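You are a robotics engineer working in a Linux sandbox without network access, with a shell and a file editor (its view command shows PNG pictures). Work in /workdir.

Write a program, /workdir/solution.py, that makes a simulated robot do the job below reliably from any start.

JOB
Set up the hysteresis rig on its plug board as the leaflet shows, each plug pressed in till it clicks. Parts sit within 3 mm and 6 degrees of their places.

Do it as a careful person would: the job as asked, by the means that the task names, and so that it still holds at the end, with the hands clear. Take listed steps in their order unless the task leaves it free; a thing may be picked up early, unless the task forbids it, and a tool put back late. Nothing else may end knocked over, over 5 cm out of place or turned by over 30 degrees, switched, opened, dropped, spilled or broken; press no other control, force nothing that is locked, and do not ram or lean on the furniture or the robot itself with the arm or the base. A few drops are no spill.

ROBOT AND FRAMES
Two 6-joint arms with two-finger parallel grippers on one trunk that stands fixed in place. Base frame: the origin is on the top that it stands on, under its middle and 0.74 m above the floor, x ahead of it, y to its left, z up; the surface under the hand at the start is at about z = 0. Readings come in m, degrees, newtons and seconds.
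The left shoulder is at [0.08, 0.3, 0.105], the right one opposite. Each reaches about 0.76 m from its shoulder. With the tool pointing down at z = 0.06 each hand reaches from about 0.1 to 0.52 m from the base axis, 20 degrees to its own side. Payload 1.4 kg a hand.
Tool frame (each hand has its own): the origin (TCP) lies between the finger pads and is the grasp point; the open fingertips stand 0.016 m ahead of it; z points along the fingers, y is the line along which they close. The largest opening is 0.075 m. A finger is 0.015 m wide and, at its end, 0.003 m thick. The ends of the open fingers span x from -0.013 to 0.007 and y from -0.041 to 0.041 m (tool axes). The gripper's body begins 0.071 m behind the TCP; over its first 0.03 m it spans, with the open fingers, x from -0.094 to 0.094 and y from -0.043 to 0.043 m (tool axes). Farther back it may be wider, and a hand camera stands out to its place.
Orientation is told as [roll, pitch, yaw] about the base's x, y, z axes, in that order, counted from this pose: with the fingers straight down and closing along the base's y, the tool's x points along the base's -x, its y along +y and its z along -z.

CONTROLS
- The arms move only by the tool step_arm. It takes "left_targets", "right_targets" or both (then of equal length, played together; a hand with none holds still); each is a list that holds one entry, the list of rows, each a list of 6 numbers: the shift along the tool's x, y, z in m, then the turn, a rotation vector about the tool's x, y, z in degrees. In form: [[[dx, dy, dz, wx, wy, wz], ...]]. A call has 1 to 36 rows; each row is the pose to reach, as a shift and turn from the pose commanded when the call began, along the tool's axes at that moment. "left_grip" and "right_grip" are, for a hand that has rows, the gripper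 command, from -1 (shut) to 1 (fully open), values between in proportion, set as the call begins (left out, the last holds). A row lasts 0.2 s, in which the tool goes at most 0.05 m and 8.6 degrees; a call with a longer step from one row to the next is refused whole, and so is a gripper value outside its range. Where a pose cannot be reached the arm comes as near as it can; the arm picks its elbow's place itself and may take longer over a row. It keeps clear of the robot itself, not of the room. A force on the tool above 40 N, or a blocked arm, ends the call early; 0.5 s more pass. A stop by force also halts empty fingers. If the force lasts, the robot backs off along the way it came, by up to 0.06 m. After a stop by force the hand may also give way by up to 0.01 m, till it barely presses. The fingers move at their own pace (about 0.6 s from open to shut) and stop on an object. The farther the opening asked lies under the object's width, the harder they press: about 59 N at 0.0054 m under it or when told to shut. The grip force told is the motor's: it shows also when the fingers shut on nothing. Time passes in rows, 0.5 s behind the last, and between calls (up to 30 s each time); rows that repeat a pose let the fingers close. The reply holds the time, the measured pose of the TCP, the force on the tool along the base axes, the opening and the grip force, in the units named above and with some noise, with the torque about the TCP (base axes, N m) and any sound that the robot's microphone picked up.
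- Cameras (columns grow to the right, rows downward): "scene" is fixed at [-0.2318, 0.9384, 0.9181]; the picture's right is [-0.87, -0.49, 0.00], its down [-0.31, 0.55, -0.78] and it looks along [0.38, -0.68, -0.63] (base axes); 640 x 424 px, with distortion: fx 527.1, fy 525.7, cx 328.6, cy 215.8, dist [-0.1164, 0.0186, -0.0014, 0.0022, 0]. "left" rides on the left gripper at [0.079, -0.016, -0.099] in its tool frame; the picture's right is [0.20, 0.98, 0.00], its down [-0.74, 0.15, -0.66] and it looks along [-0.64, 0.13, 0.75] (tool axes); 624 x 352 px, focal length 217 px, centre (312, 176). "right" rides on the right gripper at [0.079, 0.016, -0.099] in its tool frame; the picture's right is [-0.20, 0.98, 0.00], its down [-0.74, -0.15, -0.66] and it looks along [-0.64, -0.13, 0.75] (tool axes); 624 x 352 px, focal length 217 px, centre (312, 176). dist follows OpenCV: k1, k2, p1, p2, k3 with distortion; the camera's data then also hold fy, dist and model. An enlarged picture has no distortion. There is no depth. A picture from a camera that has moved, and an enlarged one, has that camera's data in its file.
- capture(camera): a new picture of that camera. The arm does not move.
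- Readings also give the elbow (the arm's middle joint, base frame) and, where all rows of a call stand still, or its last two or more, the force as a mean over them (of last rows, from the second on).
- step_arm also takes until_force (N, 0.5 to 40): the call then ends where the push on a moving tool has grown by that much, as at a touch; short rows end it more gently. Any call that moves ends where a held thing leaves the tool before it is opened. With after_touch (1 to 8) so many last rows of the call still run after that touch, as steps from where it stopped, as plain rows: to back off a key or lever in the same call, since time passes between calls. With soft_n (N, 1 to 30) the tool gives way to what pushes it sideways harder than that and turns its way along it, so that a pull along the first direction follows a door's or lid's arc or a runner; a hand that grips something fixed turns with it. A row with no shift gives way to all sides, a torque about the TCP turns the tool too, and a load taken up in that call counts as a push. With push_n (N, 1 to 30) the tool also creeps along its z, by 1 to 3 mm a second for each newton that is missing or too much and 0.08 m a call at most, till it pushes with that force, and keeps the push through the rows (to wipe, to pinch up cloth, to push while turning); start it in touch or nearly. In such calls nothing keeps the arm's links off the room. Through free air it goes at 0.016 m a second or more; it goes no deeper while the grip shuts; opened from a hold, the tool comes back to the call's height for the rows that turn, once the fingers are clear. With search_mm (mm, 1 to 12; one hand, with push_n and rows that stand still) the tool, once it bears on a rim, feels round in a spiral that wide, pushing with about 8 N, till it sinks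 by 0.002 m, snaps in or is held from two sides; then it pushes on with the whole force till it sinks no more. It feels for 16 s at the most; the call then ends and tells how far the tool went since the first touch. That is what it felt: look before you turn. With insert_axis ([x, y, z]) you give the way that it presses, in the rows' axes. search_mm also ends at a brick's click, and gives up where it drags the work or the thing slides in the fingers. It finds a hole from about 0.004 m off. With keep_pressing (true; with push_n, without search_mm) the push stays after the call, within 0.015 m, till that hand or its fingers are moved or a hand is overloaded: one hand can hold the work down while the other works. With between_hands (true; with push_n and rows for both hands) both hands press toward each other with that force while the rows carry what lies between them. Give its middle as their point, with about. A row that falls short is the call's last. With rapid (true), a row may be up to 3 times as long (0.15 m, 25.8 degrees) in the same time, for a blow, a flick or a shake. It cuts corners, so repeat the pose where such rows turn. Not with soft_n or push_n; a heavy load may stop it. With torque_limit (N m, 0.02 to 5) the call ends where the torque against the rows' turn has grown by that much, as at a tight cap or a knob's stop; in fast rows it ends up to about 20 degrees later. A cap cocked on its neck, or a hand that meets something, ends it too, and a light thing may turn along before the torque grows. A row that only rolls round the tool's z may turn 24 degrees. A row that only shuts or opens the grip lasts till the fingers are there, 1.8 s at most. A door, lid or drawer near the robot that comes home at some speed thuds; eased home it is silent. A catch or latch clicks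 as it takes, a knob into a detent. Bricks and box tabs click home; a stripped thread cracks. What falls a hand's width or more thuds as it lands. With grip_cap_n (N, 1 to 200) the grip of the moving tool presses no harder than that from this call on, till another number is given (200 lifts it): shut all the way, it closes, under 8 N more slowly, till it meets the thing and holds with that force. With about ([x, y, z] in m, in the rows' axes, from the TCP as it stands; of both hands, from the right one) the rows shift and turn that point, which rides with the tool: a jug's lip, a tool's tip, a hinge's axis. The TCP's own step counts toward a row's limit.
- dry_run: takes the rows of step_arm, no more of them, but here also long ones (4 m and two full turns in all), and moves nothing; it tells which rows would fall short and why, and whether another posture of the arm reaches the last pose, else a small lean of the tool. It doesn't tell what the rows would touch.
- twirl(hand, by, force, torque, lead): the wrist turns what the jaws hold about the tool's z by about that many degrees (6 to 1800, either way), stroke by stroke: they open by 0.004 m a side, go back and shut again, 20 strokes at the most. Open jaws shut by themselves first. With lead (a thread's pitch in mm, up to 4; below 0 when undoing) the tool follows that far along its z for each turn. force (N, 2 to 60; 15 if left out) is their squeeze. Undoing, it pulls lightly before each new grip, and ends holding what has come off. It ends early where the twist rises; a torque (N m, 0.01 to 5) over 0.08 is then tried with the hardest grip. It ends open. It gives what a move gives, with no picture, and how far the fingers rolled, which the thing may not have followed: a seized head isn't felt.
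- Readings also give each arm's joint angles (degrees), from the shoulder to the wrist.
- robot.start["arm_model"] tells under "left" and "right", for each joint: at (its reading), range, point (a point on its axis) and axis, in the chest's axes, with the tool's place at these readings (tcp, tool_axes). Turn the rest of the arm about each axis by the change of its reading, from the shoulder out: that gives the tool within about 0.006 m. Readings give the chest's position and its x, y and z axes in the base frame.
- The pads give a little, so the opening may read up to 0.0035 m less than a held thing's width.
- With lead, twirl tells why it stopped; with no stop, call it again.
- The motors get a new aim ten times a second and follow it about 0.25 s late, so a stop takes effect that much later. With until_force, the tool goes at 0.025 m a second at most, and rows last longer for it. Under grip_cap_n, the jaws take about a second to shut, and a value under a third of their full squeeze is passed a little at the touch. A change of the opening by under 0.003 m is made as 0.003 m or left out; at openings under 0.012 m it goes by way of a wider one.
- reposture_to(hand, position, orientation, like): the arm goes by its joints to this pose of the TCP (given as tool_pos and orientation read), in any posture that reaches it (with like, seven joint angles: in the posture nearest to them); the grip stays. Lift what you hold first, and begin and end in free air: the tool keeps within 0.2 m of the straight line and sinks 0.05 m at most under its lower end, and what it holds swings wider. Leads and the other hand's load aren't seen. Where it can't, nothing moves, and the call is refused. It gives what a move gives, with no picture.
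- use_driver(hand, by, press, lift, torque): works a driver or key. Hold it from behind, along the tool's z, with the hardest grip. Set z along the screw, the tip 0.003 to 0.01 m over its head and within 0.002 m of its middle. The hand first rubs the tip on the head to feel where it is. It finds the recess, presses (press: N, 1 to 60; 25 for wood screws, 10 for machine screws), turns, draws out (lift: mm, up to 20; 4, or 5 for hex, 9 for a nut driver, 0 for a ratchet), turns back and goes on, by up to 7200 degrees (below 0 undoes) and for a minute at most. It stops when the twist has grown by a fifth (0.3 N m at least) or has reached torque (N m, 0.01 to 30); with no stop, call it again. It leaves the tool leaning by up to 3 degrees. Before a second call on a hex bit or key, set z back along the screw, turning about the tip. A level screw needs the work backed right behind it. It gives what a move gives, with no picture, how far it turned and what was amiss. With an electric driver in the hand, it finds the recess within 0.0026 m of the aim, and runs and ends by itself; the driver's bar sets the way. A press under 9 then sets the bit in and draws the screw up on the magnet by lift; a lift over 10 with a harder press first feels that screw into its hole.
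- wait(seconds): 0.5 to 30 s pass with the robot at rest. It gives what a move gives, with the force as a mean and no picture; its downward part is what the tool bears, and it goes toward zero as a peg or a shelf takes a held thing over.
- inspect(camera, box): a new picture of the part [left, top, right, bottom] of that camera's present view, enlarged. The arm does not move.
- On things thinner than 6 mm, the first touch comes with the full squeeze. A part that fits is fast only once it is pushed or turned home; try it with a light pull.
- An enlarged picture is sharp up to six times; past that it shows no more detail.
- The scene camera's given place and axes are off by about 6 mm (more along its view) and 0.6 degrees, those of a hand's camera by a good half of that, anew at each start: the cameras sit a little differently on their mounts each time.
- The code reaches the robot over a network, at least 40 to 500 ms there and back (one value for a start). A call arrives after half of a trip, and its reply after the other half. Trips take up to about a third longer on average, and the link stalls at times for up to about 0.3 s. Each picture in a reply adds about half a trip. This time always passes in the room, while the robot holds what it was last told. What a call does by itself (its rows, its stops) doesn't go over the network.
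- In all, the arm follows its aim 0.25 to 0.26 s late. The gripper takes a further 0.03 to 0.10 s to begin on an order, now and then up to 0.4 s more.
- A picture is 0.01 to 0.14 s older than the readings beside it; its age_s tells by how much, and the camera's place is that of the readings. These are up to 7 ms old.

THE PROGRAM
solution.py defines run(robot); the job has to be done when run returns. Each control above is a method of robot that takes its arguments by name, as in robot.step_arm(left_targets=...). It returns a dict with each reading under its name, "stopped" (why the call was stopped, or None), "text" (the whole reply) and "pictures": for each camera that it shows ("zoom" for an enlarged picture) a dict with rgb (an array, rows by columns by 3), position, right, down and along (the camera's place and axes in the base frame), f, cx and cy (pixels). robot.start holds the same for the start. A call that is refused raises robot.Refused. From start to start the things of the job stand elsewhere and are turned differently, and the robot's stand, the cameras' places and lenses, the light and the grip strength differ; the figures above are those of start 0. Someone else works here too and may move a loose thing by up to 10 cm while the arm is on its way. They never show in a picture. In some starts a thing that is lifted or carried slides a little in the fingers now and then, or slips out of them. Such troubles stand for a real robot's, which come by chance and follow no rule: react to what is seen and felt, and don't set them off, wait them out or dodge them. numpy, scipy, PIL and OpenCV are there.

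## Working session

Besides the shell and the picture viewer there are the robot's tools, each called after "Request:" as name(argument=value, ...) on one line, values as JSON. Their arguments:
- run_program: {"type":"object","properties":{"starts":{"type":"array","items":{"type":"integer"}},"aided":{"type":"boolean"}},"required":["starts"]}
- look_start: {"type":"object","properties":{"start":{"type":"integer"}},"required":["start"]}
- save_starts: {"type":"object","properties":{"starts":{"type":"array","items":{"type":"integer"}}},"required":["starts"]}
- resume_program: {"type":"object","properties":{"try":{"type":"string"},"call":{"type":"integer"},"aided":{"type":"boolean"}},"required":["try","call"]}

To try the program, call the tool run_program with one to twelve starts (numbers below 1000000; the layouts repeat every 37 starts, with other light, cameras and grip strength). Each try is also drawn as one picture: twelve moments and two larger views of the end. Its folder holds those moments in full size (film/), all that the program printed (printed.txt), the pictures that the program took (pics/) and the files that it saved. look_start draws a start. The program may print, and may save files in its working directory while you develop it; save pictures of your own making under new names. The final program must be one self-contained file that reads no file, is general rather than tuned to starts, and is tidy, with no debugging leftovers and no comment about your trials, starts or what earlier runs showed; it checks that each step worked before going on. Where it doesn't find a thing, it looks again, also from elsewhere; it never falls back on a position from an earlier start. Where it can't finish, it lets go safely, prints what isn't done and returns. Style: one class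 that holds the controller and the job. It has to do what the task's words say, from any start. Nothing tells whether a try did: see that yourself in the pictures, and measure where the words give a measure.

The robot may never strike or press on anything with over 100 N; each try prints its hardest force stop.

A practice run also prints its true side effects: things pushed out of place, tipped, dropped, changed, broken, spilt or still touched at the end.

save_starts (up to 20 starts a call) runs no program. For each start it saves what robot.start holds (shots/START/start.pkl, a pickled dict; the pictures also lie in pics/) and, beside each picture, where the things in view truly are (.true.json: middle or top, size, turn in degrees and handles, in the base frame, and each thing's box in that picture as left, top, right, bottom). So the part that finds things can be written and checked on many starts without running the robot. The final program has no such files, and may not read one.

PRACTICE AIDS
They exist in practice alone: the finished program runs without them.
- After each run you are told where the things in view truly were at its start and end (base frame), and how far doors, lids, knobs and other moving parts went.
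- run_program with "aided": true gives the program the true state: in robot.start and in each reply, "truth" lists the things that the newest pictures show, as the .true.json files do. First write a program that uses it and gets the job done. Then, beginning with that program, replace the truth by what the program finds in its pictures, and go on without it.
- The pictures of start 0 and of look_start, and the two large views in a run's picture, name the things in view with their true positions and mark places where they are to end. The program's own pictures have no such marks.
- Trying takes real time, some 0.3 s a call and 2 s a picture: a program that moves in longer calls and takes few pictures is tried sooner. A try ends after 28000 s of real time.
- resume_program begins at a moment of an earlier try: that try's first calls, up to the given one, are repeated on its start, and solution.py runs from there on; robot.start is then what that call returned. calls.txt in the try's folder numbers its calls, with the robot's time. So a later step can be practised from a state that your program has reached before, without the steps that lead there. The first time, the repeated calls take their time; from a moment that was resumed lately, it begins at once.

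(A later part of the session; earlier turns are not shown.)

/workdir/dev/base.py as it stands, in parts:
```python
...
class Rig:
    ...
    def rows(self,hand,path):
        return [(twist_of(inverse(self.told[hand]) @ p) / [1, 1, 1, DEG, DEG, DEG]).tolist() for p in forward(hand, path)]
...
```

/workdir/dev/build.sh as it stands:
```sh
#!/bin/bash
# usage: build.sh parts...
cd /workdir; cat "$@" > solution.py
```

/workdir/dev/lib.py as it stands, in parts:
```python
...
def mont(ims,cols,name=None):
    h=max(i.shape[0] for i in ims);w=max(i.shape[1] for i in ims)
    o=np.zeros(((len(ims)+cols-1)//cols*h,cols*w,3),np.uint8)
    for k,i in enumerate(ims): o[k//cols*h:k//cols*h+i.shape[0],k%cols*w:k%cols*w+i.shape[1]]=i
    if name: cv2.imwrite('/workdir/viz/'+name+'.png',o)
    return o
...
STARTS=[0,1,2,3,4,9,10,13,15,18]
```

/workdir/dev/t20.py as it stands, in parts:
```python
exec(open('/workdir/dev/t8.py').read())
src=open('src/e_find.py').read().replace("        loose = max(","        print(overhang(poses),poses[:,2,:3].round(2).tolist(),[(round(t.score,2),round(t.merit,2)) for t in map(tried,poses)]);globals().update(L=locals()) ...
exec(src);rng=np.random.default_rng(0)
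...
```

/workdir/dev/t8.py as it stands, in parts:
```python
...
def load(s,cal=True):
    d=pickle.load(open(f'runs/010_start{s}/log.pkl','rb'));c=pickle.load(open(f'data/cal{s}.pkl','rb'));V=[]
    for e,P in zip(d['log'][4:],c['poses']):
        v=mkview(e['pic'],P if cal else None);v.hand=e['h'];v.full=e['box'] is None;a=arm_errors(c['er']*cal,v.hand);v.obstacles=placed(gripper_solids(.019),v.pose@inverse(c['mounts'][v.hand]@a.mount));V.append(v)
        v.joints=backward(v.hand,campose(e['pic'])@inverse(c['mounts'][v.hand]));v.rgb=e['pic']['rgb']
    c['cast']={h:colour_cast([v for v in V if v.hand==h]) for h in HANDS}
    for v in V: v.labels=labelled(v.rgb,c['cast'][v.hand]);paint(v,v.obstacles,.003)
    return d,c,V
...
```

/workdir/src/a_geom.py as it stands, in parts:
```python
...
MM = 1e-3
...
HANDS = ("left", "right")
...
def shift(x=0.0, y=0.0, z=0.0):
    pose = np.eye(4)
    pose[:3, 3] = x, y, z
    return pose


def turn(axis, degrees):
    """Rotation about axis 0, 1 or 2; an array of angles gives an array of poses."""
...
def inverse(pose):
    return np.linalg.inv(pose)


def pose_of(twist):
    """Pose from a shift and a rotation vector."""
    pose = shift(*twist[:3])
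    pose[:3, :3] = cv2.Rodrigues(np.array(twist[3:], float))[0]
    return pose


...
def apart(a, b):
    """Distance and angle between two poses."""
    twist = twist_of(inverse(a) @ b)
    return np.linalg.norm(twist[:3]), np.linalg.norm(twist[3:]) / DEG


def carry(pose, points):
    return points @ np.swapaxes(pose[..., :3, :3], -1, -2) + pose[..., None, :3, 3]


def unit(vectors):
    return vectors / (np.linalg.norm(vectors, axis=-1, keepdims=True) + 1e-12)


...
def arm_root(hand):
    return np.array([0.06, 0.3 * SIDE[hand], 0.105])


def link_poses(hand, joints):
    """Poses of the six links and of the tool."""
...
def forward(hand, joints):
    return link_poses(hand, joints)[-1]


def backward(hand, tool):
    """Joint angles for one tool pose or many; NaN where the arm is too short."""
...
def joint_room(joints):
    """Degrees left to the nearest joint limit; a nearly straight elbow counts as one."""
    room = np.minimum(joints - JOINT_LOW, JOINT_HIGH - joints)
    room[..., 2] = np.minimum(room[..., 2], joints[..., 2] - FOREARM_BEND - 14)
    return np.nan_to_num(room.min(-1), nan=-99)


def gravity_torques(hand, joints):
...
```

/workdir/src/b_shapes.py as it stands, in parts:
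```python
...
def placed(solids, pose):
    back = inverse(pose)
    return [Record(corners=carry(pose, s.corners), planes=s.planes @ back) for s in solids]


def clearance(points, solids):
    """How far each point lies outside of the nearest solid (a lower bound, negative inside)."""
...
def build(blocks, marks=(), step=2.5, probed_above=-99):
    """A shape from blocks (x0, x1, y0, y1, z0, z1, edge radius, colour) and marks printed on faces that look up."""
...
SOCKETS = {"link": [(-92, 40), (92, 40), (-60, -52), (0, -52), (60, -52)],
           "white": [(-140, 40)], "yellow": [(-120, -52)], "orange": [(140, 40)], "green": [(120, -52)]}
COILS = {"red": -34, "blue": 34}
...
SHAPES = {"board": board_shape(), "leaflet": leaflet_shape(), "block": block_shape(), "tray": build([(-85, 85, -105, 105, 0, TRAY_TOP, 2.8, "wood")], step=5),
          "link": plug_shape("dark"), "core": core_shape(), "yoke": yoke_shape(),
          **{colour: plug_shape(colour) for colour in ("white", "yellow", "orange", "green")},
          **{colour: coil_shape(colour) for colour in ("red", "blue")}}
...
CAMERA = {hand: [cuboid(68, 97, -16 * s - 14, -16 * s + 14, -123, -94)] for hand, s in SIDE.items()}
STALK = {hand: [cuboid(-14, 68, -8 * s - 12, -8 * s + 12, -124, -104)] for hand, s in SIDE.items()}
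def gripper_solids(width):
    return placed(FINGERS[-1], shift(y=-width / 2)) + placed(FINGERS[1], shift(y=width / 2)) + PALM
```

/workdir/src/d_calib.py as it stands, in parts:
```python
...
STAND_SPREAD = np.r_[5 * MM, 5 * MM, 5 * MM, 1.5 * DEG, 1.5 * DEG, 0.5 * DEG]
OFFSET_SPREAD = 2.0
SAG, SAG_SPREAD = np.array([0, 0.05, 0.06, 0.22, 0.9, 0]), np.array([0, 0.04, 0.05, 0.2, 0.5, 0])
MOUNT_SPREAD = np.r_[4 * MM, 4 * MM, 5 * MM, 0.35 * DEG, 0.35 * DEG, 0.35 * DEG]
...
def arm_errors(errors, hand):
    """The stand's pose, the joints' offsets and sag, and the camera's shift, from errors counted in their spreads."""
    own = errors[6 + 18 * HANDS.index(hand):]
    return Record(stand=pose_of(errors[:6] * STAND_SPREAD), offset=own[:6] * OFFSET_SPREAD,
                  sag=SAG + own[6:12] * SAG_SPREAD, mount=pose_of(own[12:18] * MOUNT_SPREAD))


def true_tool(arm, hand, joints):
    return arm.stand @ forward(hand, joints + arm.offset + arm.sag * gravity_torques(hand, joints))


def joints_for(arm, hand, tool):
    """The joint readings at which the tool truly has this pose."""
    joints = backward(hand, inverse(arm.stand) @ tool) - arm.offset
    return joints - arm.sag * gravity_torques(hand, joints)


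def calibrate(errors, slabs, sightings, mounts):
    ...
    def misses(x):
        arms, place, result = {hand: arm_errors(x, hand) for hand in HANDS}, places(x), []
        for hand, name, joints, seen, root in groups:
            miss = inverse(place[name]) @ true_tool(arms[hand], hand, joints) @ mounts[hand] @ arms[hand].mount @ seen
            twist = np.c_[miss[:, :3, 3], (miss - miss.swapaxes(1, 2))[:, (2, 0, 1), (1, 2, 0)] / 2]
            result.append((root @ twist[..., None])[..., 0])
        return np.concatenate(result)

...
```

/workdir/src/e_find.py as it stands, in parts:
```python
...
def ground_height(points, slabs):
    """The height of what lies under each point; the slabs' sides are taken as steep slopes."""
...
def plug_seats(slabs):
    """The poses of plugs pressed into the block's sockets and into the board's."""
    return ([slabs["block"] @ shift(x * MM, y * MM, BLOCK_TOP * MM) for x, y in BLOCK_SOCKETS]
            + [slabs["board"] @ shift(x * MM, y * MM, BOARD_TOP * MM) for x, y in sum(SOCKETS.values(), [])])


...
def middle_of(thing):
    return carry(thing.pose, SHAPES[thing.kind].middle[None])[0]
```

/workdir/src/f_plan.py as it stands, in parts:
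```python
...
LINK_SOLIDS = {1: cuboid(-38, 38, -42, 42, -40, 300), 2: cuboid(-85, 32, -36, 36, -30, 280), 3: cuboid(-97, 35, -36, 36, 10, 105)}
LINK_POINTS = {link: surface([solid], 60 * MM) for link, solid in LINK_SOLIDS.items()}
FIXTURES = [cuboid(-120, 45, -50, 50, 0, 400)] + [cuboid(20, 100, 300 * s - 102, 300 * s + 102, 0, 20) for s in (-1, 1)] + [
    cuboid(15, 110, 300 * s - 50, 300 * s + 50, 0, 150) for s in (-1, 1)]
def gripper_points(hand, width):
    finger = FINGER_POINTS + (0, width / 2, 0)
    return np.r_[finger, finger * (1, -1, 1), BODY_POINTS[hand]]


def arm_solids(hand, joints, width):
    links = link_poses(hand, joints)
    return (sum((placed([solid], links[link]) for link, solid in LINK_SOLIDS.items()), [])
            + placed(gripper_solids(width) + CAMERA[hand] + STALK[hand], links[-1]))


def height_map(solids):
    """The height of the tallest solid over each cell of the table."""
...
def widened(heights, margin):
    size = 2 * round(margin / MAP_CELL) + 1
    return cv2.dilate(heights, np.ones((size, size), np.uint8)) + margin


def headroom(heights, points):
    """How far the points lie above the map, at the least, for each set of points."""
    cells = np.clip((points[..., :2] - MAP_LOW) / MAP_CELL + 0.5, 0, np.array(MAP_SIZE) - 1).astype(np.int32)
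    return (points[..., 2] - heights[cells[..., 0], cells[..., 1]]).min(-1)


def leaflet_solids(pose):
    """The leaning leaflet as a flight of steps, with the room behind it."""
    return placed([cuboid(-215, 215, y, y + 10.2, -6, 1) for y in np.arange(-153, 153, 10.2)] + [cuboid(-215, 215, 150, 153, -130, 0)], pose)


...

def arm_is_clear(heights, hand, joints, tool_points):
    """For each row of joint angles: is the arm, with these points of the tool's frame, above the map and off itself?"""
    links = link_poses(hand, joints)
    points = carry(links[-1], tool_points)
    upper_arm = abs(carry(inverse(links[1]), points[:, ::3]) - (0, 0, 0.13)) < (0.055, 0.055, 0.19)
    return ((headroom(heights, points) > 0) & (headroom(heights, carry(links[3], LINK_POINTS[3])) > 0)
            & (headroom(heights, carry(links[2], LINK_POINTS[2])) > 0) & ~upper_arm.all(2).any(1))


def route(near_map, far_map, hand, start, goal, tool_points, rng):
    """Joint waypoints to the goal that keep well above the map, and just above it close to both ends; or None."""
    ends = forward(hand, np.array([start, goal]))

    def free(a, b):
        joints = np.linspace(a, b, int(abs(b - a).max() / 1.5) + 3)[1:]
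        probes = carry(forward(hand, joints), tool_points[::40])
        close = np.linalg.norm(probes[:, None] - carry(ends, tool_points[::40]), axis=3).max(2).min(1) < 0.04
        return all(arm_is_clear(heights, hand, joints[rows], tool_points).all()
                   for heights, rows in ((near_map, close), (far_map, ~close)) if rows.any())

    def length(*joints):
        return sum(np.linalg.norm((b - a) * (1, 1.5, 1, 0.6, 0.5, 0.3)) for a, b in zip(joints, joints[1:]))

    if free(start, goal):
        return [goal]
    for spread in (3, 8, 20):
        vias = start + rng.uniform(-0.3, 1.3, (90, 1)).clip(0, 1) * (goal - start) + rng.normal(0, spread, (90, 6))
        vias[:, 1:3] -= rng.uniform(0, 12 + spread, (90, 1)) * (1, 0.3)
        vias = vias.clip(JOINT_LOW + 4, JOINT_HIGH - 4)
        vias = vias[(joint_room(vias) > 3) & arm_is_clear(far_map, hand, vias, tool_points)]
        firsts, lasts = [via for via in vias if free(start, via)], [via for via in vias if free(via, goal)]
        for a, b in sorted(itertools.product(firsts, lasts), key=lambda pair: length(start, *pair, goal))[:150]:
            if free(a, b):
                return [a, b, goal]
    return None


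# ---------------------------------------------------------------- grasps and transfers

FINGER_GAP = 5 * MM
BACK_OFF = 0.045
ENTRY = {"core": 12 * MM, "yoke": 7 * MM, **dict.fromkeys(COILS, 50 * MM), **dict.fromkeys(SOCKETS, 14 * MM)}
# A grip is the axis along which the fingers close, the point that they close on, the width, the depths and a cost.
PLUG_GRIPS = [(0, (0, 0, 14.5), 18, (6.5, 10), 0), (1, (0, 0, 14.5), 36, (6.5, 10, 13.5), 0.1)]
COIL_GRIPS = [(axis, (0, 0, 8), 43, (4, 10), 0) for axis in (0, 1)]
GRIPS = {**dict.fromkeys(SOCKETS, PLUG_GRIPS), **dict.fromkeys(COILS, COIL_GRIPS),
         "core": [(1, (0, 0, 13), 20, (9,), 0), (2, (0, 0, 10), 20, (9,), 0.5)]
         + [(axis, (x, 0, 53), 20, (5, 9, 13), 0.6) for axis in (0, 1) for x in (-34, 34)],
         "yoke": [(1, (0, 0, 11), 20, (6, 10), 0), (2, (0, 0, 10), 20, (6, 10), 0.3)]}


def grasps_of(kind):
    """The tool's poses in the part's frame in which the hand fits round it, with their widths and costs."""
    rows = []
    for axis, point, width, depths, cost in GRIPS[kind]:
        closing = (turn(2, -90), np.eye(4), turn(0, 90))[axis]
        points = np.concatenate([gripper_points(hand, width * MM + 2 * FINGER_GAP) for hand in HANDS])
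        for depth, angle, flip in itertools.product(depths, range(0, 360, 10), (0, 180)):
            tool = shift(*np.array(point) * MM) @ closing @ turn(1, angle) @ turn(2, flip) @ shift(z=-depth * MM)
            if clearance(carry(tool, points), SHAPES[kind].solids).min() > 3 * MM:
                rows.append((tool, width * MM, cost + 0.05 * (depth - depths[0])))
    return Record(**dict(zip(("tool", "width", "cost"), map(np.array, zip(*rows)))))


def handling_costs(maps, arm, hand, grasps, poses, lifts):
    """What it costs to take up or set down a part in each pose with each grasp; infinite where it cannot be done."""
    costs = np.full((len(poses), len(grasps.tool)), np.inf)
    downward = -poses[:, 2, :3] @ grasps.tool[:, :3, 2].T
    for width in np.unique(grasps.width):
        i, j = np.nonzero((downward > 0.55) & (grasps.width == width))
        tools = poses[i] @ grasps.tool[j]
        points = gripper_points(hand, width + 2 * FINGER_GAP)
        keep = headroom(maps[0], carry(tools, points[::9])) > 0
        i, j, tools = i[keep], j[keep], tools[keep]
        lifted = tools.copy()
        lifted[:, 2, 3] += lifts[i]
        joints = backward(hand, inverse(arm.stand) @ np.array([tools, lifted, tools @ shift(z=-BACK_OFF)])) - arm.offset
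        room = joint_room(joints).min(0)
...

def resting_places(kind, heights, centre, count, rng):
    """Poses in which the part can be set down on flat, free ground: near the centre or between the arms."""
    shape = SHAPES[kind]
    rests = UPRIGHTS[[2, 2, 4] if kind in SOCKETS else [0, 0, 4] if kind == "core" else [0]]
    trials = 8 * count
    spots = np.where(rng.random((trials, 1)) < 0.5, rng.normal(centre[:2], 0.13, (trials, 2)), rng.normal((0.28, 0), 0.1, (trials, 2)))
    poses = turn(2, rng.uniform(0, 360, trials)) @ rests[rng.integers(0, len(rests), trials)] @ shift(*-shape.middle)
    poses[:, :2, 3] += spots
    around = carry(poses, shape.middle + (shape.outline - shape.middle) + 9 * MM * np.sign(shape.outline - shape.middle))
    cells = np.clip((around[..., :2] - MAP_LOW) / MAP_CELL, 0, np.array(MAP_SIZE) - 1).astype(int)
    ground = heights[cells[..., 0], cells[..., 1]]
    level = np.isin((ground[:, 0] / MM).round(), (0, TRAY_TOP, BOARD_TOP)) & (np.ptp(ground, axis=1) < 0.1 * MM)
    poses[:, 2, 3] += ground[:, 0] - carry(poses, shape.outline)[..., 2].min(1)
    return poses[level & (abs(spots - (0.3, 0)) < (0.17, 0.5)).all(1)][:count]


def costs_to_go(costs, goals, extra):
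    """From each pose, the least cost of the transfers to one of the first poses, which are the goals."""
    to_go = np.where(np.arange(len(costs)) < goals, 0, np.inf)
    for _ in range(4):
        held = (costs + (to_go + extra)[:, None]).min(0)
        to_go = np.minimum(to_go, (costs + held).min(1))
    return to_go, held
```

```bash
cd /workdir
python - <<'E'
import json,glob,collections
n=collections.Counter();rows=collections.defaultdict(set)
for s in range(25):
    for f in glob.glob(f'shots/{s}/pics/*.true.json'):
        for t in json.load(open(f))['things']:
            n[t['name']]+=1
            if t['name'] in('ferrite yoke','red coil','blue coil'): rows[t['name']].add((s,round(t['centre'][2]*1000),round(t['size'][2]*1000)))
print(n)
for k,v in rows.items(): print(k,sorted(v))
print(json.dumps([t for t in json.load(open(glob.glob('shots/1/pics/*left*.true.json')[0]))['things'] if 'yoke' in t['name']]))
E
```

```text
Counter({'link plug': 375, 'plug board': 75, 'ferrite core': 75, 'red coil': 75, 'ferrite yoke': 75, 'fuse plug': 75, 'capacitor plug': 75, 'plug block': 75, 'blue coil': 72, 'yellow resistor plug': 72, 'orange resistor plug': 72, 'coil board': 69, 'hysteresis rig leaflet': 15})
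red coil [(0, 26, 40), (1, 28, 40), (2, 28, 40), (3, 28, 40), (4, 28, 40), (5, 28, 40), (6, 28, 40), (7, 28, 40), (8, 26, 40), (9, 26, 40), (10, 28, 40), (11, 26, 40), (12, 28, 40), (13, 28, 40), (14, 25, 40), (15, 26, 40), (16, 26, 40), (17, 28, 40), (18, 27, 40), (19, 28, 40), (20, 26, 40), (21, 28, 40), (22, 28, 40), (23, 28, 40), (24, 24, 40)]
blue coil [(0, 28, 40), (1, 25, 40), (2, 28, 40), (3, 26, 40), (4, 28, 40), (5, 28, 40), (6, 26, 40), (7, 28, 40), (8, 25, 40), (9, 26, 40), (10, 28, 40), (11, 28, 40), (12, 28, 40), (13, 25, 40), (14, 28, 40), (15, 28, 40), (16, 28, 40), (17, 26, 40), (18, 28, 40), (20, 28, 40), (21, 28, 40), (22, 28, 40), (23, 28, 40), (24, 28, 40)]
ferrite yoke [(0, 22, 27), (1, 19, 27), (2, 19, 27), (3, 22, 27), (4, 22, 27), (5, 22, 27), (6, 22, 27), (7, 19, 27), (8, 22, 27), (9, 22, 27), (10, 19, 27), (11, 22, 27), (12, 19, 27), (13, 19, 27), (14, 22, 27), (15, 22, 27), (16, 22, 27), (17, 22, 27), (18, 19, 27), (19, 19, 27), (20, 14, 27), (21, 14, 27), (22, 22, 27), (23, 22, 27), (24, 17, 27)]
[{"name": "ferrite yoke", "centre": [0.245, 0.182, 0.019], "size": [0.096, 0.028, 0.027], "yaw": 134.0, "tilt": 6, "foot_top_z": [0.0, 0.037]}]
```

```bash
cd /workdir; export OMP_NUM_THREADS=1; mkdir -p old; cp -r src old/src1; python - <<'E'
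import re
p='src/d_calib.py';s=open(p).read()
s=s.replace('''    return Record(stand=pose_of(errors[:6] * STAND_SPREAD), offset=own[:6] * OFFSET_SPREAD,
                  sag=SAG + own[6:12] * SAG_SPREAD, mount=pose_of(own[12:18] * MOUNT_SPREAD))


def true_tool(arm, hand, joints):
    return arm.stand @ forward(hand, joints + arm.offset + arm.sag * gravity_torques(hand, joints))


def joints_for(arm, hand, tool):
    """The joint readings at which the tool truly has this pose."""
    joints = backward(hand, inverse(arm.stand) @ tool) - arm.offset
    return joints - arm.sag * gravity_torques(hand, joints)
''','''    return Record(hand=hand, stand=pose_of(errors[:6] * STAND_SPREAD), offset=own[:6] * OFFSET_SPREAD,
                  sag=SAG + own[6:12] * SAG_SPREAD, mount=pose_of(own[12:18] * MOUNT_SPREAD))


def true_links(arm, joints):
    """Where the links and the tool truly are at these joint readings."""
    return [arm.stand @ link for link in link_poses(arm.hand, joints + arm.offset + arm.sag * gravity_torques(arm.hand, joints))]


def true_tool(arm, joints):
    return true_links(arm, joints)[-1]


def joints_for(arm, tool):
    """The joint readings at which the tool truly has this pose."""
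    joints = backward(arm.hand, inverse(arm.stand) @ tool) - arm.offset
    return joints - arm.sag * gravity_torques(arm.hand, joints)
''').replace('true_tool(arms[hand], hand, joints)','true_tool(arms[hand], joints)')
open(p,'w').write(s)

p='src/f_plan.py';s=open(p).read()
s=s.replace('''def arm_solids(hand, joints, width):
    links = link_poses(hand, joints)
    return (sum((placed([solid], links[link]) for link, solid in LINK_SOLIDS.items()), [])
            + placed(gripper_solids(width) + CAMERA[hand] + STALK[hand], links[-1]))
''','''def arm_solids(arm, joints, width):
    links = true_links(arm, joints)
    return (sum((placed([solid], links[link]) for link, solid in LINK_SOLIDS.items()), [])
            + placed(gripper_solids(width) + CAMERA[arm.hand] + STALK[arm.hand], links[-1]))
''')
s=s.replace('def arm_is_clear(heights, hand, joints, tool_points):','def arm_is_clear(heights, arm, joints, tool_points):').replace('''    links = link_poses(hand, joints)
    points = carry(links[-1], tool_points)''','''    links = true_links(arm, joints)
    points = carry(links[-1], tool_points)''')
s=s.replace('def route(near_map, far_map, hand,','def route(near_map, far_map, arm,').replace('forward(hand, np.array([start, goal]))','true_tool(arm, np.array([start, goal]))').replace('carry(forward(hand, joints), tool_points[::40])','carry(true_tool(arm, joints), tool_points[::40])').replace('arm_is_clear(heights, hand, joints[rows]','arm_is_clear(heights, arm, joints[rows]').replace('arm_is_clear(far_map, hand, vias','arm_is_clear(far_map, arm, vias')
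i=s.index('# ---------------------------------------------------------------- grasps and transfers');j=s.index('def resting_places')
s=s[:i]+'''# ---------------------------------------------------------------- grasps and transfers

FINGER_GAPS = (7 * MM, 4.5 * MM, 2.5 * MM)
BACK_OFF = 0.045
ENTRY = {"core": 12 * MM, "yoke": 7 * MM, **dict.fromkeys(COILS, 50 * MM), **dict.fromkeys(SOCKETS, 14 * MM)}
# A grip is the axis along which the fingers close, the point that they close on, the width, the tool's distances
# from that point with their costs, and the room that the open fingers have to leave.
PLUG_GRIPS = [(0, (0, 0, 14.5), 18, {6.5: 0, 10: 0.15, 13.5: 0.5}, 3), (1, (0, 0, 14.5), 36, {6.5: 0.1, 10: 0.15, 13.5: 0.4}, 3),
              (2, (0, 0, 14), 28, {18.7: 1}, 0.4)]
COIL_GRIPS = [(axis, (0, 0, 8), 43, {4: 0, 10: 0.3}, 3) for axis in (0, 1)]
GRIPS = {"link": PLUG_GRIPS, "red": COIL_GRIPS,
         "core": [(1, (0, 0, 13), 20, {9: 0, 13: 0.3}, 3), (2, (0, 0, 10), 20, {9: 0.5, 13: 0.6}, 3)]
         + [(axis, (x, 0, 53), 20, {5: 0.6, 9: 0.7, 13: 0.9}, 3) for axis in (0, 1) for x in (-34, 34)],
         "yoke": [(1, (0, 0, 11), 20, {6: 0, 10: 0.2}, 3), (2, (0, 0, 10), 20, {6: 0.5, 10: 0.7}, 3)]}


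def grasps_of(kind):
    """The tool's poses in the part's frame in which the hand fits round it, with their widths and costs."""
    shape, rows = SHAPES[kind], []
    for axis, point, width, depths, room in GRIPS[kind]:
        closing = (turn(2, -90), np.eye(4), turn(0, 90))[axis]
        opening = width * MM + 2 * FINGER_GAPS[1]
        points, solids = np.concatenate([gripper_points(hand, opening) for hand in HANDS]), gripper_solids(opening)
        for depth, angle, flip in itertools.product(depths, np.arange(0, 360, 7.5), (0, 180)):
            tool = shift(*np.array(point) * MM) @ closing @ turn(1, angle) @ turn(2, flip) @ shift(z=-depth * MM)
            if min(clearance(carry(tool, points), shape.solids).min(), clearance(carry(inverse(tool), shape.skin), solids).min()) > room * MM:
                rows.append((tool, width * MM, depths[depth]))
    return Record(**dict(zip(("tool", "width", "cost"), map(np.array, zip(*rows)))))


GRASPS = {kind: grasps_of(kind) for kind in GRIPS}
GRASPS.update(dict.fromkeys(SOCKETS, GRASPS["link"]), blue=GRASPS["red"])


def handling_costs(maps, arm, grasps, poses, lifts, gap=FINGER_GAPS[1]):
    """What it costs to take up or set down a part in each pose with each grasp; infinite where it cannot be done."""
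    costs = np.full((len(poses), len(grasps.tool)), np.inf)
    downward = -poses[:, 2, :3] @ grasps.tool[:, :3, 2].T
    for width in np.unique(grasps.width):
        i, j = np.nonzero((downward > 0.5) & (grasps.width == width))
        tools = poses[i] @ grasps.tool[j]
        points = gripper_points(arm.hand, width + 2 * gap)
        keep = headroom(maps[0], carry(tools, points[::9])) > 0
        keep[keep] = joint_room(backward(arm.hand, inverse(arm.stand) @ tools[keep]) - arm.offset) > 3
        i, j, tools = i[keep], j[keep], tools[keep]
        lifted = tools.copy()
        lifted[:, 2, 3] += lifts[i]
        joints = joints_for(arm, np.array([tools, lifted, tools @ shift(z=-BACK_OFF)]))
        room = joint_room(joints).min(0)
        keep = (room > 3) & (abs(joints - joints[0]).max((0, 2)) < 45)
        for stage in (0, 2):
            keep[keep] = arm_is_clear(maps[0], arm, joints[stage, keep], points)
        i, j, tools, room = i[keep], j[keep], tools[keep], room[keep]
        cramped = sum(headroom(heights, carry(tools, points)) < 0 for heights in maps[1:])
        costs[i, j] = 1 + grasps.cost[j] + (1 - downward[i, j]) + 0.06 * np.maximum(12 - room, 0) + 0.35 * cramped
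    return costs


def camera_dip(poses, grasps):
    """The sine of the angle at which the hand's camera looks down on a part in each pose, for each grasp."""
    return -poses[:, 2, :3] @ (grasps.tool[:, :3, :3] @ (-0.58, 0, 0.81)).T


'''+s[j:]
s=s.replace('return cv2.dilate(heights, np.ones((size, size), np.uint8)) + margin','return cv2.dilate(heights, np.ones((size, size), np.uint8)) + margin')
open(p,'w').write(s)

p='src/e_find.py';s=open(p).read()
s+='''

def settled(kind, pose, slabs):
    """The pose set level on the ground if it nearly is; a coil counts as upright whichever end is up."""
    shape = SHAPES[kind]
    if kind in COILS and pose[2, 2] < -0.7:
        pose = pose @ turn(0, 180)
    axis = abs(pose[2, :3]).argmax()
    lean = np.cross(pose[2, :3], np.eye(3)[axis] * np.sign(pose[2, axis]))
    level = pose @ shift(*shape.middle) @ pose_of(np.r_[0, 0, 0, -unit(lean) * np.arcsin(np.linalg.norm(lean))]) @ shift(*-shape.middle)
    points = carry(level, shape.outline)
    lowest = points[points[:, 2] < points[:, 2].min() + 2 * MM]
    ground = ground_height(lowest, slabs)
    rise = np.median(ground) - points[:, 2].min()
    if np.linalg.norm(lean) > 0.14 or abs(rise) > 4 * MM or (abs(ground - np.median(ground)) > MM).mean() > 0.2:
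        return pose
    return shift(z=rise) @ level
'''
open(p,'w').write(s)
E
cat > dev/p1.py <<'E'
exec(open('/workdir/dev/t8.py').read())
rng=np.random.default_rng(0);GR=GRASPS;print({k:len(g.tool) for k,g in GR.items()})
def goals_of(kind):
    if kind in SOCKETS: return [shift(x*MM,y*MM,.026) for x,y in SOCKETS[kind]]
    return [shift(COILS.get(kind,0)*MM,.04,.026+{'core':0,'yoke':.07}.get(kind,.04))]
for s in ([int(a) for a in sys.argv[1:]] or STARTS):
    c=pickle.load(open(f'data/cal{s}.pkl','rb'));t=pickle.load(open(f'data/th{s}.pkl','rb'));sl=c['slabs'];parts=t['things'];arms={h:arm_errors(c['er'],h) for h in HANDS};out=[];t0=time.time()
    for p in parts:
        p.done=False
        if not p.seated: p.pose=settled(p.kind,p.pose,sl)
    def plan(part,goal,count):
        solids=FIXTURES+leaflet_solids(sl['leaflet'])+[x for n in('board','block','tray') for x in placed(SHAPES[n].solids,sl[n])]+[x for p in parts if p is not part for x in placed(SHAPES[p.kind].solids,p.pose)]
        H=height_map(solids);maps=[widened(H,m*MM) for m in(1,3,6)];g=GR[part.kind]
        G=[sl['board']@goal@turn(2,a) for a in range(0,360,90 if part.kind in COILS else 180)]
        seats=[x@turn(2,a) for x in plug_seats(sl)[:9] for a in(0,180) if count and part.kind in SOCKETS and all(apart(x,p.pose)[0]>.03 for p in parts if p is not part)]
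        rest=list(resting_places(part.kind,H,middle_of(part),count,rng)) if count else []
        P=np.array(G+seats+rest+[part.pose]);lifts=np.full(len(P),.03);lifts[:len(G)]=ENTRY[part.kind]+.018
        C=np.concatenate([handling_costs(maps,arms[h],g,P,lifts) for h in HANDS],1)
        C[-1]=np.minimum(C[-1],.7+np.concatenate([handling_costs(maps,arms[h],g,P[-1:],lifts[-1:],FINGER_GAPS[2]) for h in HANDS],1))
        n=len(G)+len(seats);C[:n]+=np.tile(np.where(camera_dip(P[:n],g)<.42,np.inf,0),2)
        extra=np.r_[np.zeros(len(G)),np.full(len(seats),1.),np.full(len(rest),.5),np.inf]
        V,held=costs_to_go(C,len(G),extra);i=len(P)-1;txt=''
        if not np.isfinite(V[-1]): return np.inf,f'[start {np.isfinite(C[-1]).sum()} goal {np.isfinite(C[:len(G)]).sum()} rest {len(rest)}]'
        while i>=len(G):
            g=(C[i]+held).argmin();n=len(GR[part.kind].tool);T=GR[part.kind].tool[g%n];k=(C[:,g]+V+extra).argmin()
            tl=lambda i:round(np.degrees(np.arccos(np.clip(-(P[i]@T)[2,2],-1,1))))
            txt+=f"{'LR'[g//n]}{'xyz'[abs(T[:3,1]).argmax()]}{tl(i)}/{tl(k)}"+('' if k<len(G) else 'S ' if k<len(G)+len(seats) else '_ ');i=k
        return V[-1],txt
    for step in(['link'],['white','yellow','orange','green'],['core'],['red'],['blue'],['yoke']):
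        todo=[(k,g) for k in step for g in goals_of(k)];todo.sort(key=lambda e:-np.linalg.norm((sl['board']@e[1])[:2,3]-arm_root('right')[:2]))
        for k,g in todo:
            cands=[p for p in parts if p.kind==k and not p.done]
            if not cands: continue
            for count in(0,150,600):
                res=[plan(p,g,count) for p in cands];b=int(np.argmin([r[0] for r in res]))
                if np.isfinite(res[b][0]): break
            p=cands[b];out.append(f"{k[:3]}{'^'*p.seated}:{res[b][0]:.1f} {res[b][1]}");p.pose=sl['board']@g;p.done=True
    print(s,round(time.time()-t0),' | '.join(out),flush=True)
E
(timeout 550 python dev/p1.py 0 1 2 3 4 > /tmp/a.txt 2>&1 &) ; timeout 550 python dev/p1.py 9 10 13 15 18 > /tmp/b.txt 2>&1; sleep 15; cat /tmp/a.txt /tmp/b.txt
```

```text
{'link': 588, 'red': 384, 'core': 1002, 'yoke': 96, 'white': 588, 'yellow': 588, 'orange': 588, 'green': 588, 'blue': 384}
0 10 lin^:2.4 Rx15/15 | lin^:2.4 Ry7/8 | lin^:2.3 Rx8/8 | lin:inf [start 11 goal 110 rest 600] | lin:inf [start 25 goal 164 rest 600] | yel^:2.8 Rx23/23 | whi^:2.4 Ry13/15 | gre^:2.3 Rx8/8 | ora:inf [start 5 goal 150 rest 600] | cor:2.7 Ly8/7 | red:2.1 Lx11/15 | blu:2.1 Ly15/15 | yok:2.1 Ly15/15
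1 8 lin^:2.4 Ry15/15 | lin^:2.3 Ry1/0 | lin^:2.3 Ry1/0 | lin:7.8 Ry0/0_ Ry52/38 | lin:8.9 Ry22/23_ Ry45/45 | whi^:2.5 Rx24/23 | yel^:2.3 Rx7/8 | ora:7.7 Ry0/0_ Ry52/38 | gre:7.7 Ry0/0_ Ry52/38 | cor:5.7 Ly8/8_ Ry7/7 | red:4.7 Lx1/0_ Rx22/22 | blu:4.6 Ly8/7_ Rx15/15 | yok:5.3 Ly6/0_ Ry22/22
2 10 lin^:5.8 Rx0/0S Ly22/22 | lin^:2.4 Ry14/15 | lin^:2.3 Ry7/8 | lin:11.9 Rz8/8_ Ry52/38S Rx8/8 | lin:inf [start 12 goal 152 rest 600] | whi:11.2 Ry0/0_ Ry52/38S Ly22/22 | yel^:2.8 Ry23/23 | ora^:2.3 Rx1/0 | gre:inf [start 6 goal 154 rest 600] | cor:2.6 Ly7/7 | red:2.1 Ly13/15 | blu:2.1 Lx15/15 | yok:4.7 Ly15/7_ Ly22/22
3 8 lin^:2.4 Ry15/15 | lin^:2.3 Rx0/0 | lin^:2.3 Rx0/0 | lin:8.5 Ry45/45S Rx0/0 | lin:inf [start 5 goal 146 rest 600] | whi^:2.8 Rx23/23 | yel^:2.3 Ry7/8 | ora:inf [start 9 goal 112 rest 600] | gre^:2.3 Rx1/0 | cor:3.1 Ly22/23 | red:2.5 Lx22/22 | blu:4.6 Lx12/15_ Rx15/15 | yok:4.7 Ly0/0_ Ry22/22
4 5 lin:2.4 Ly20/23 | lin:2.4 Ry11/15 | lin^:2.3 Ry6/8 | lin^:2.3 Ry7/8 | lin^:2.3 Rx0/0 | whi:13.4 Rx0/0S Lx38/52_ Rx0/0_ Rx52/38 | yel:inf [start 0 goal 144 rest 600] | ora:7.6 Ry35/0_ Ry52/38 | gre^:2.3 Rx1/0 | cor:2.8 Ly15/15 | red:2.1 Ly15/15 | blu:2.1 Ly21/22 | yok:2.3 Ly23/23
{'link': 588, 'red': 384, 'core': 1002, 'yoke': 96, 'white': 588, 'yellow': 588, 'orange': 588, 'green': 588, 'blue': 384}
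9 12 lin^:2.3 Lx7/8 | lin^:2.8 Ly22/22 | lin^:2.8 Ry23/23 | lin:7.5 Ry45/45S Rx23/23 | lin:inf [start 0 goal 142 rest 600] | whi:inf [start 37 goal 120 rest 600] | yel:inf [start 3 goal 132 rest 600] | ora:inf [start 44 goal 60 rest 600] | gre^:2.3 Rx7/8 | cor:2.6 Ly0/0 | red:2.0 Ly3/15 | blu:2.0 Lx2/15 | yok:2.2 Ly7/7
10 14 lin^:2.6 Rx15/15 | lin^:2.4 Ry15/15 | lin^:2.4 Rx15/15 | lin:inf [start 30 goal 94 rest 600] | lin:inf [start 0 goal 170 rest 600] | gre:inf [start 22 goal 80 rest 600] | ora^:2.5 Ry15/15 | yel^:2.3 Ry7/8 | whi^:2.3 Rx1/0 | cor:11.6 Lz0/0_ Lx38/52_ Ly8/8 | red:2.1 Lx14/15 | blu:2.1 Ly13/15 | yok:2.4 Ly4/7
13 8 lin^:2.4 Ry15/15 | lin^:2.3 Rx0/0 | lin^:2.3 Rx0/0 | lin^:2.3 Rx1/0 | lin:inf [start 17 goal 160 rest 600] | whi^:2.5 Ry15/15 | yel:inf [start 32 goal 134 rest 600] | ora^:2.3 Rx1/0 | gre:8.6 Ry0/0_ Ry52/38 | cor:12.1 Lz0/0_ Lx38/52_ Ly15/15 | red:2.1 Ly21/22 | blu:4.6 Ly9/7_ Rx15/15 | yok:2.6 Ry29/22
15 12 lin^:2.5 Ry14/15 | lin^:2.3 Ry7/8 | lin^:2.3 Rx0/0 | lin:9.3 Ry22/23_ Ry45/45 | lin:inf [start 6 goal 146 rest 600] | whi^:inf [start 83 goal 94 rest 600] | yel:inf [start 19 goal 158 rest 600] | ora:7.7 Ry0/0_ Ry52/38 | gre:8.0 Ry4/30_ Ry52/38 | cor:7.8 Lx38/52_ Ry7/7 | red:2.1 Ly9/15 | blu:2.1 Lx21/23 | yok:2.2 Ly22/23
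18 20 lin^:inf [start 92 goal 82 rest 600] | lin^:2.4 Ry15/15 | lin^:2.5 Rx7/8 | lin:12.0 Ry23/23_ Ry45/45S Rx15/15 | lin:inf [start 8 goal 96 rest 600] | whi:3.2 Ly40/7 | yel^:3.5 Rx22/22 | ora^:2.3 Rx8/8 | gre:inf [start 31 goal 128 rest 600] | cor:2.8 Ly15/15 | red:2.1 Ly11/22 | blu:2.1 Ly21/22 | yok:5.3 Ly6/0_ Ly23/23
```

```bash
cd /workdir; export OMP_NUM_THREADS=1; python - <<'E'
p='src/f_plan.py';s=open(p).read()
s=s.replace('UPRIGHTS[[2, 2, 4] if kind in SOCKETS else [0, 0, 4] if kind == "core" else [0]]','UPRIGHTS[[2, 3, 2, 3, 4, 5] if kind in SOCKETS else [0, 0, 4, 5] if kind == "core" else [0]]')
open(p,'w').write(s)
E
sed -i 's/for count in(0,150,600)/for count in(0,300,1200)/' dev/p1.py
(timeout 550 python dev/p1.py 0 1 2 3 4 > /tmp/a.txt 2>&1 &) ; timeout 550 python dev/p1.py 9 10 13 15 18 > /tmp/b.txt 2>&1; sleep 10; cat /tmp/a.txt /tmp/b.txt | tr '|' '\n' | grep -E '^[0-9]|inf|_|S' | tr '\n' '|' | sed 's/|\([0-9]\)/\n\1/g'
```

```text
0 4 lin^:2.4 Rx15/15 | lin:7.8 Ry0/0_ Ry60/30 | lin:8.0 Ry0/0_ Ry60/30 | ora:12.6 Rz0/0_ Ry45/45S Rx0/0 
1 13 lin^:2.4 Ry15/15 | lin:7.4 Ry0/0_ Ry52/38 | lin:8.7 Ry22/23_ Ry45/45 | ora:7.7 Ry0/0_ Ry52/38 | gre:7.7 Ry0/0_ Ry52/38 | cor:5.7 Ly8/8_ Ry7/7 | red:4.7 Lx1/0_ Rx22/22 | blu:4.6 Ly8/7_ Rx15/15 | yok:5.3 Ly6/0_ Ry23/23
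2 10 lin^:5.8 Rx0/0S Ly22/22 | lin:11.4 Ly7/8_ Ry52/38S Rx7/7 | lin:11.9 Rz8/8_ Ry52/38S Rx0/0 | whi:14.1 Ry0/0_ Ry45/45S Rx0/0S Ly22/22 | gre:11.9 Rz0/0_ Ry45/45S Rx0/0 | yok:4.7 Ly15/7_ Ly22/22
3 7 lin^:2.4 Ry15/15 | lin:8.5 Ry45/45S Rx0/0 | lin:9.0 Rz15/15_ Ry52/38 | ora:9.4 Rz0/0_ Ry60/30 | blu:4.6 Lx12/15_ Rx15/15 | yok:4.7 Ly0/0_ Ry22/22
4 8 lin:2.4 Ly20/23 | whi:10.2 Ry0/0S Lx30/60_ Rx52/38 | yel:inf [start 0 goal 144 rest 1200] | ora:7.8 Ry35/0_ Ry52/38 
9 10 lin^:2.3 Lx7/8 | lin:7.5 Ry45/45S Rx23/23 | lin:inf [start 0 goal 142 rest 1200] | whi:7.9 Ry0/0_ Ly60/30 | yel:12.3 Rz0/0_ Ly0/0_ Ly60/30 | ora:10.9 Ry32/0_ Ry45/45S Rx15/15 
10 10 lin^:2.6 Rx15/15 | lin:7.4 Ry0/0_ Ry52/38 | lin:inf [start 0 goal 170 rest 1200] | gre:14.9 Ry20/45S Ry30/60_ Ly60/30 | cor:11.5 Lz0/0_ Lx38/52_ Ly7/7 
13 7 lin^:2.4 Ry15/15 | lin:7.8 Ry9/0_ Ry52/38 | yel:11.1 Ry0/0_ Ry52/38S Rx8/8 | gre:8.3 Ry0/0_ Ry52/38 | cor:11.9 Lz0/0_ Lx38/52_ Ry7/7 | blu:4.6 Ly9/7_ Rx15/15 
15 10 lin^:2.5 Ry14/15 | lin:9.0 Ry22/23_ Ry52/38 | lin:12.1 Ry22/23_ Ry52/38S Rx0/0 | whi^:9.4 Ry38/52_ Ly60/30 | yel:10.8 Ry0/0_ Ry45/45S Ry15/15 | ora:7.7 Ry0/0_ Ry52/38 | gre:8.0 Ry4/30_ Ry52/38 | cor:7.8 Lx38/52_ Ry7/7 
18 30 lin^:inf [start 92 goal 82 rest 1200] | lin:11.7 Ry22/23_ Ry45/45S Rx15/15 | lin:11.8 Ry23/23_ Ry45/45S Rx8/8 | gre:8.5 Ry10/30_ Ry52/38 | yok:5.3 Ly6/0_ Ly23/23|
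```

```bash
cd /workdir; export OMP_NUM_THREADS=1; cat > dev/p3.py <<'E'
exec(open('/workdir/dev/t8.py').read())
GR=GRASPS;ims=[]
for s,kind,xy in((4,'yellow',(177,-277)),(9,'link',(469,-75)),(10,'link',(487,-238)),(18,'link',(493,-157))):
    c=pickle.load(open(f'data/cal{s}.pkl','rb'));t=pickle.load(open(f'data/th{s}.pkl','rb'));sl=c['slabs'];parts=t['things'];arms={h:arm_errors(c['er'],h) for h in HANDS}
    base=FIXTURES+leaflet_solids(sl['leaflet'])+[x for n in('board','block','tray') for x in placed(SHAPES[n].solids,sl[n])]
    part=min(parts,key=lambda p:np.linalg.norm(middle_of(p)[:2]*1000-xy));h='right';g=GR[kind];part.pose=settled(kind,part.pose,sl)
    H=widened(height_map(base+[x for p in parts if p is not part for x in placed(SHAPES[p.kind].solids,p.pose)]),MM)
    print(s,kind,(middle_of(part)*1000).round(),part.pose[:3,2].round(2),'leaflet foot',carry(sl['leaflet'],np.array([[-.212,-.1525,0],[.212,-.1525,0]])).round(3).tolist())
    H2=height_map(base+[x for p in parts for x in placed(SHAPES[p.kind].solids,p.pose)]);im=cv2.applyColorMap((np.sqrt(H2[300:950,450:1350]/.25).clip(0,1)*255).astype('u1'),cv2.COLORMAP_TURBO)[::-1,::-1];ims.append(cv2.resize(im,None,fx=.7,fy=.7,interpolation=cv2.INTER_AREA))
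    rows=[]
    for G,w in zip(g.tool,g.width):
        T=part.pose@G;pts=gripper_points(h,w+.005);P=carry(T,pts)
        if T[2,2]>-.5 or P[:,2].min()<.001: continue
        Q=joints_for(arms[h],np.array([T,shift(z=.03)@T,T@shift(z=-.045)]));hr=headroom(H,P[:,None]);L=true_links(arms[h],np.nan_to_num(Q[0]))
        rows.append((min(hr.min()*1000,joint_room(Q).min()-3),round(w*1000),T[:3,2].round(1),T[:3,0].round(1),round(hr.min()*1000),(pts[hr.argmin()]*1000).round(),joint_room(Q).round(),Q[0].round(),round(1000*headroom(H,carry(L[3],LINK_POINTS[3]))),round(1000*headroom(H,carry(L[2],LINK_POINTS[2])))))
    for r in sorted(rows,key=lambda r:-r[0])[:6]: print(*r[1:])
mont(ims,2,'f')
E
python dev/p3.py
```

```text
4 yellow [ 177. -277.    9.] [-0.96 -0.29  0.  ] leaflet foot [[0.492, 0.005, 0.002], [0.495, -0.419, 0.005]]
28 [-0. -0. -1.] [ 0.3 -1.   0. ] 11 [ -5. -20.  16.] [21. 21. 17.] [ 32. -33. 149.  60.  -0.  73.] 143 112
28 [-0. -0. -1.] [-0.3  1.  -0. ] 11 [ 7. 20. 16.] [22. 22. 19.] [ -7. -30. 148.  58.   0. -69.] 142 116
28 [-0.   0.1 -1. ] [-0.3  0.9  0.1] 10 [-5. 20. 16.] [23. 22. 19.] [-15. -25. 147.  58.  -6. -60.] 148 119
28 [ 0.  -0.1 -1. ] [ 0.3 -0.9  0.1] 10 [ -5. -20.  16.] [21. 21. 18.] [ 42. -29. 149.  59.   6.  63.] 130 114
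28 [-0.1  0.2 -1. ] [-0.3  0.9  0.3] 9 [-5. 20. 16.] [24. 22. 19.] [-22. -18. 146.  58. -11. -53.] 87 120
28 [ 0.1 -0.2 -1. ] [ 0.3 -0.9  0.3] 9 [ -5. -20.  16.] [21. 21. 18.] [ 50. -23. 149.  58.  12.  53.] 129 115
9 link [469. -75.   9.] [ 0.01  1.   -0.  ] leaflet foot [[0.512, 0.207, 0.005], [0.52, -0.217, 0.004]]
36 [ 0. -0. -1.] [-0. -1.  0.] -14 [-5. 24. 16.] [ 10.   1. -11.] [32. 56. 45. 78. -0. 55.] 46 189
36 [ 0. -0. -1.] [ 0.  1. -0.] -14 [  7. -24.  16.] [2. 2. 2.] [  23.   43.   69.   67.   -0. -116.] 46 197
36 [ 0.   0.1 -1. ] [0.  1.  0.1] -15 [ -5. -24.  16.] [5. 5. 6.] [  20.   40.   76.   60.   -7. -113.] 44 194
36 [ 0.   0.1 -1. ] [-0.  -1.  -0.1] -15 [ 7. 24. 16.] [19. 12.  8.] [30. 50. 56. 69. -7. 57.] 57 187
36 [-0.  -0.1 -1. ] [ 0.   1.  -0.1] -15 [  7. -24.  16.] [-1. -1. -1.] [  26.   47.   61.   74.    7. -119.] 53 215
36 [ 0.   0.3 -1. ] [0.  1.  0.3] -16 [ -5. -24.  16.] [7. 7. 9.] [  18.   38.   82.   54.  -14. -111.] 37 199
10 link [ 487. -238.    9.] [-0.03  1.    0.  ] leaflet foot [[0.522, -0.015, 0.004], [0.541, -0.439, 0.002]]
36 [ 0.  0. -1.] [-0.  1.  0.] -14 [ -5. -24.  16.] [20. 14. 11.] [  1.  38.  77.  68.   0. -91.] 56 215
36 [ 0.  0. -1.] [ 0. -1. -0.] -14 [ 7. 24. 16.] [19. 13.  9.] [13. 41. 73. 69. -0. 77.] 47 207
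36 [ 0.  -0.1 -1. ] [ 0.  -1.   0.1] -15 [-5. 24. 16.] [17. 11.  7.] [15. 43. 71. 71.  7. 74.] 36 193
36 [-0.   0.1 -1. ] [-0.   1.   0.1] -15 [ -5. -24.  16.] [22. 15. 12.] [ -2.  39.  78.  66.  -7. -88.] 48 196
36 [ 0.  -0.1 -1. ] [-0.   1.  -0.1] -15 [  7. -24.  16.] [19. 12.  9.] [  5.  39.  76.  69.   8. -95.] 59 218
36 [-0.   0.1 -1. ] [ 0.  -1.  -0.1] -15 [ 7. 24. 16.] [20. 14. 11.] [10. 39. 75. 68. -8. 80.] 53 227
18 link [ 493. -157.    9.] [ 0.99 -0.12  0.  ] leaflet foot [[0.5, 0.073, 0.004], [0.521, -0.35, 0.004]]
36 [ 0.4 -0.  -0.9] [-0.9  0.1 -0.4] 3 [ 7. 24. 16.] [48. 42. 41.] [ 20.  33.  86.  40.   9. -28.] 77 199
36 [ 0.5 -0.1 -0.9] [-0.9  0.1 -0.5] 2 [ 7. 24. 16.] [60. 54. 53.] [ 21.  27.  97.  28.  13. -28.] 106 176
36 [ 0.6 -0.1 -0.8] [-0.8  0.1 -0.6] 2 [ 7. 24. 16.] [63. 66. 62.] [ 23.  23. 107.  16.  17. -27.] 84 151
28 [ 0. -0. -1.] [ 0.1  1.  -0. ] -2 [ 7. 16. 16.] [5. 5. 5.] [  13.   40.   72.   67.   -1. -113.] 17 198
28 [ 0.   0.1 -1. ] [0.1 1.  0.1] -3 [-5. 16. 16.] [8. 8. 9.] [  10.   38.   77.   61.   -8. -110.] 23 213
28 [ 0.   0.3 -1. ] [0.1 1.  0.3] -4 [-5. 16. 16.] [10. 10. 12.] [   7.   37.   82.   57.  -15. -108.] 24 193
```

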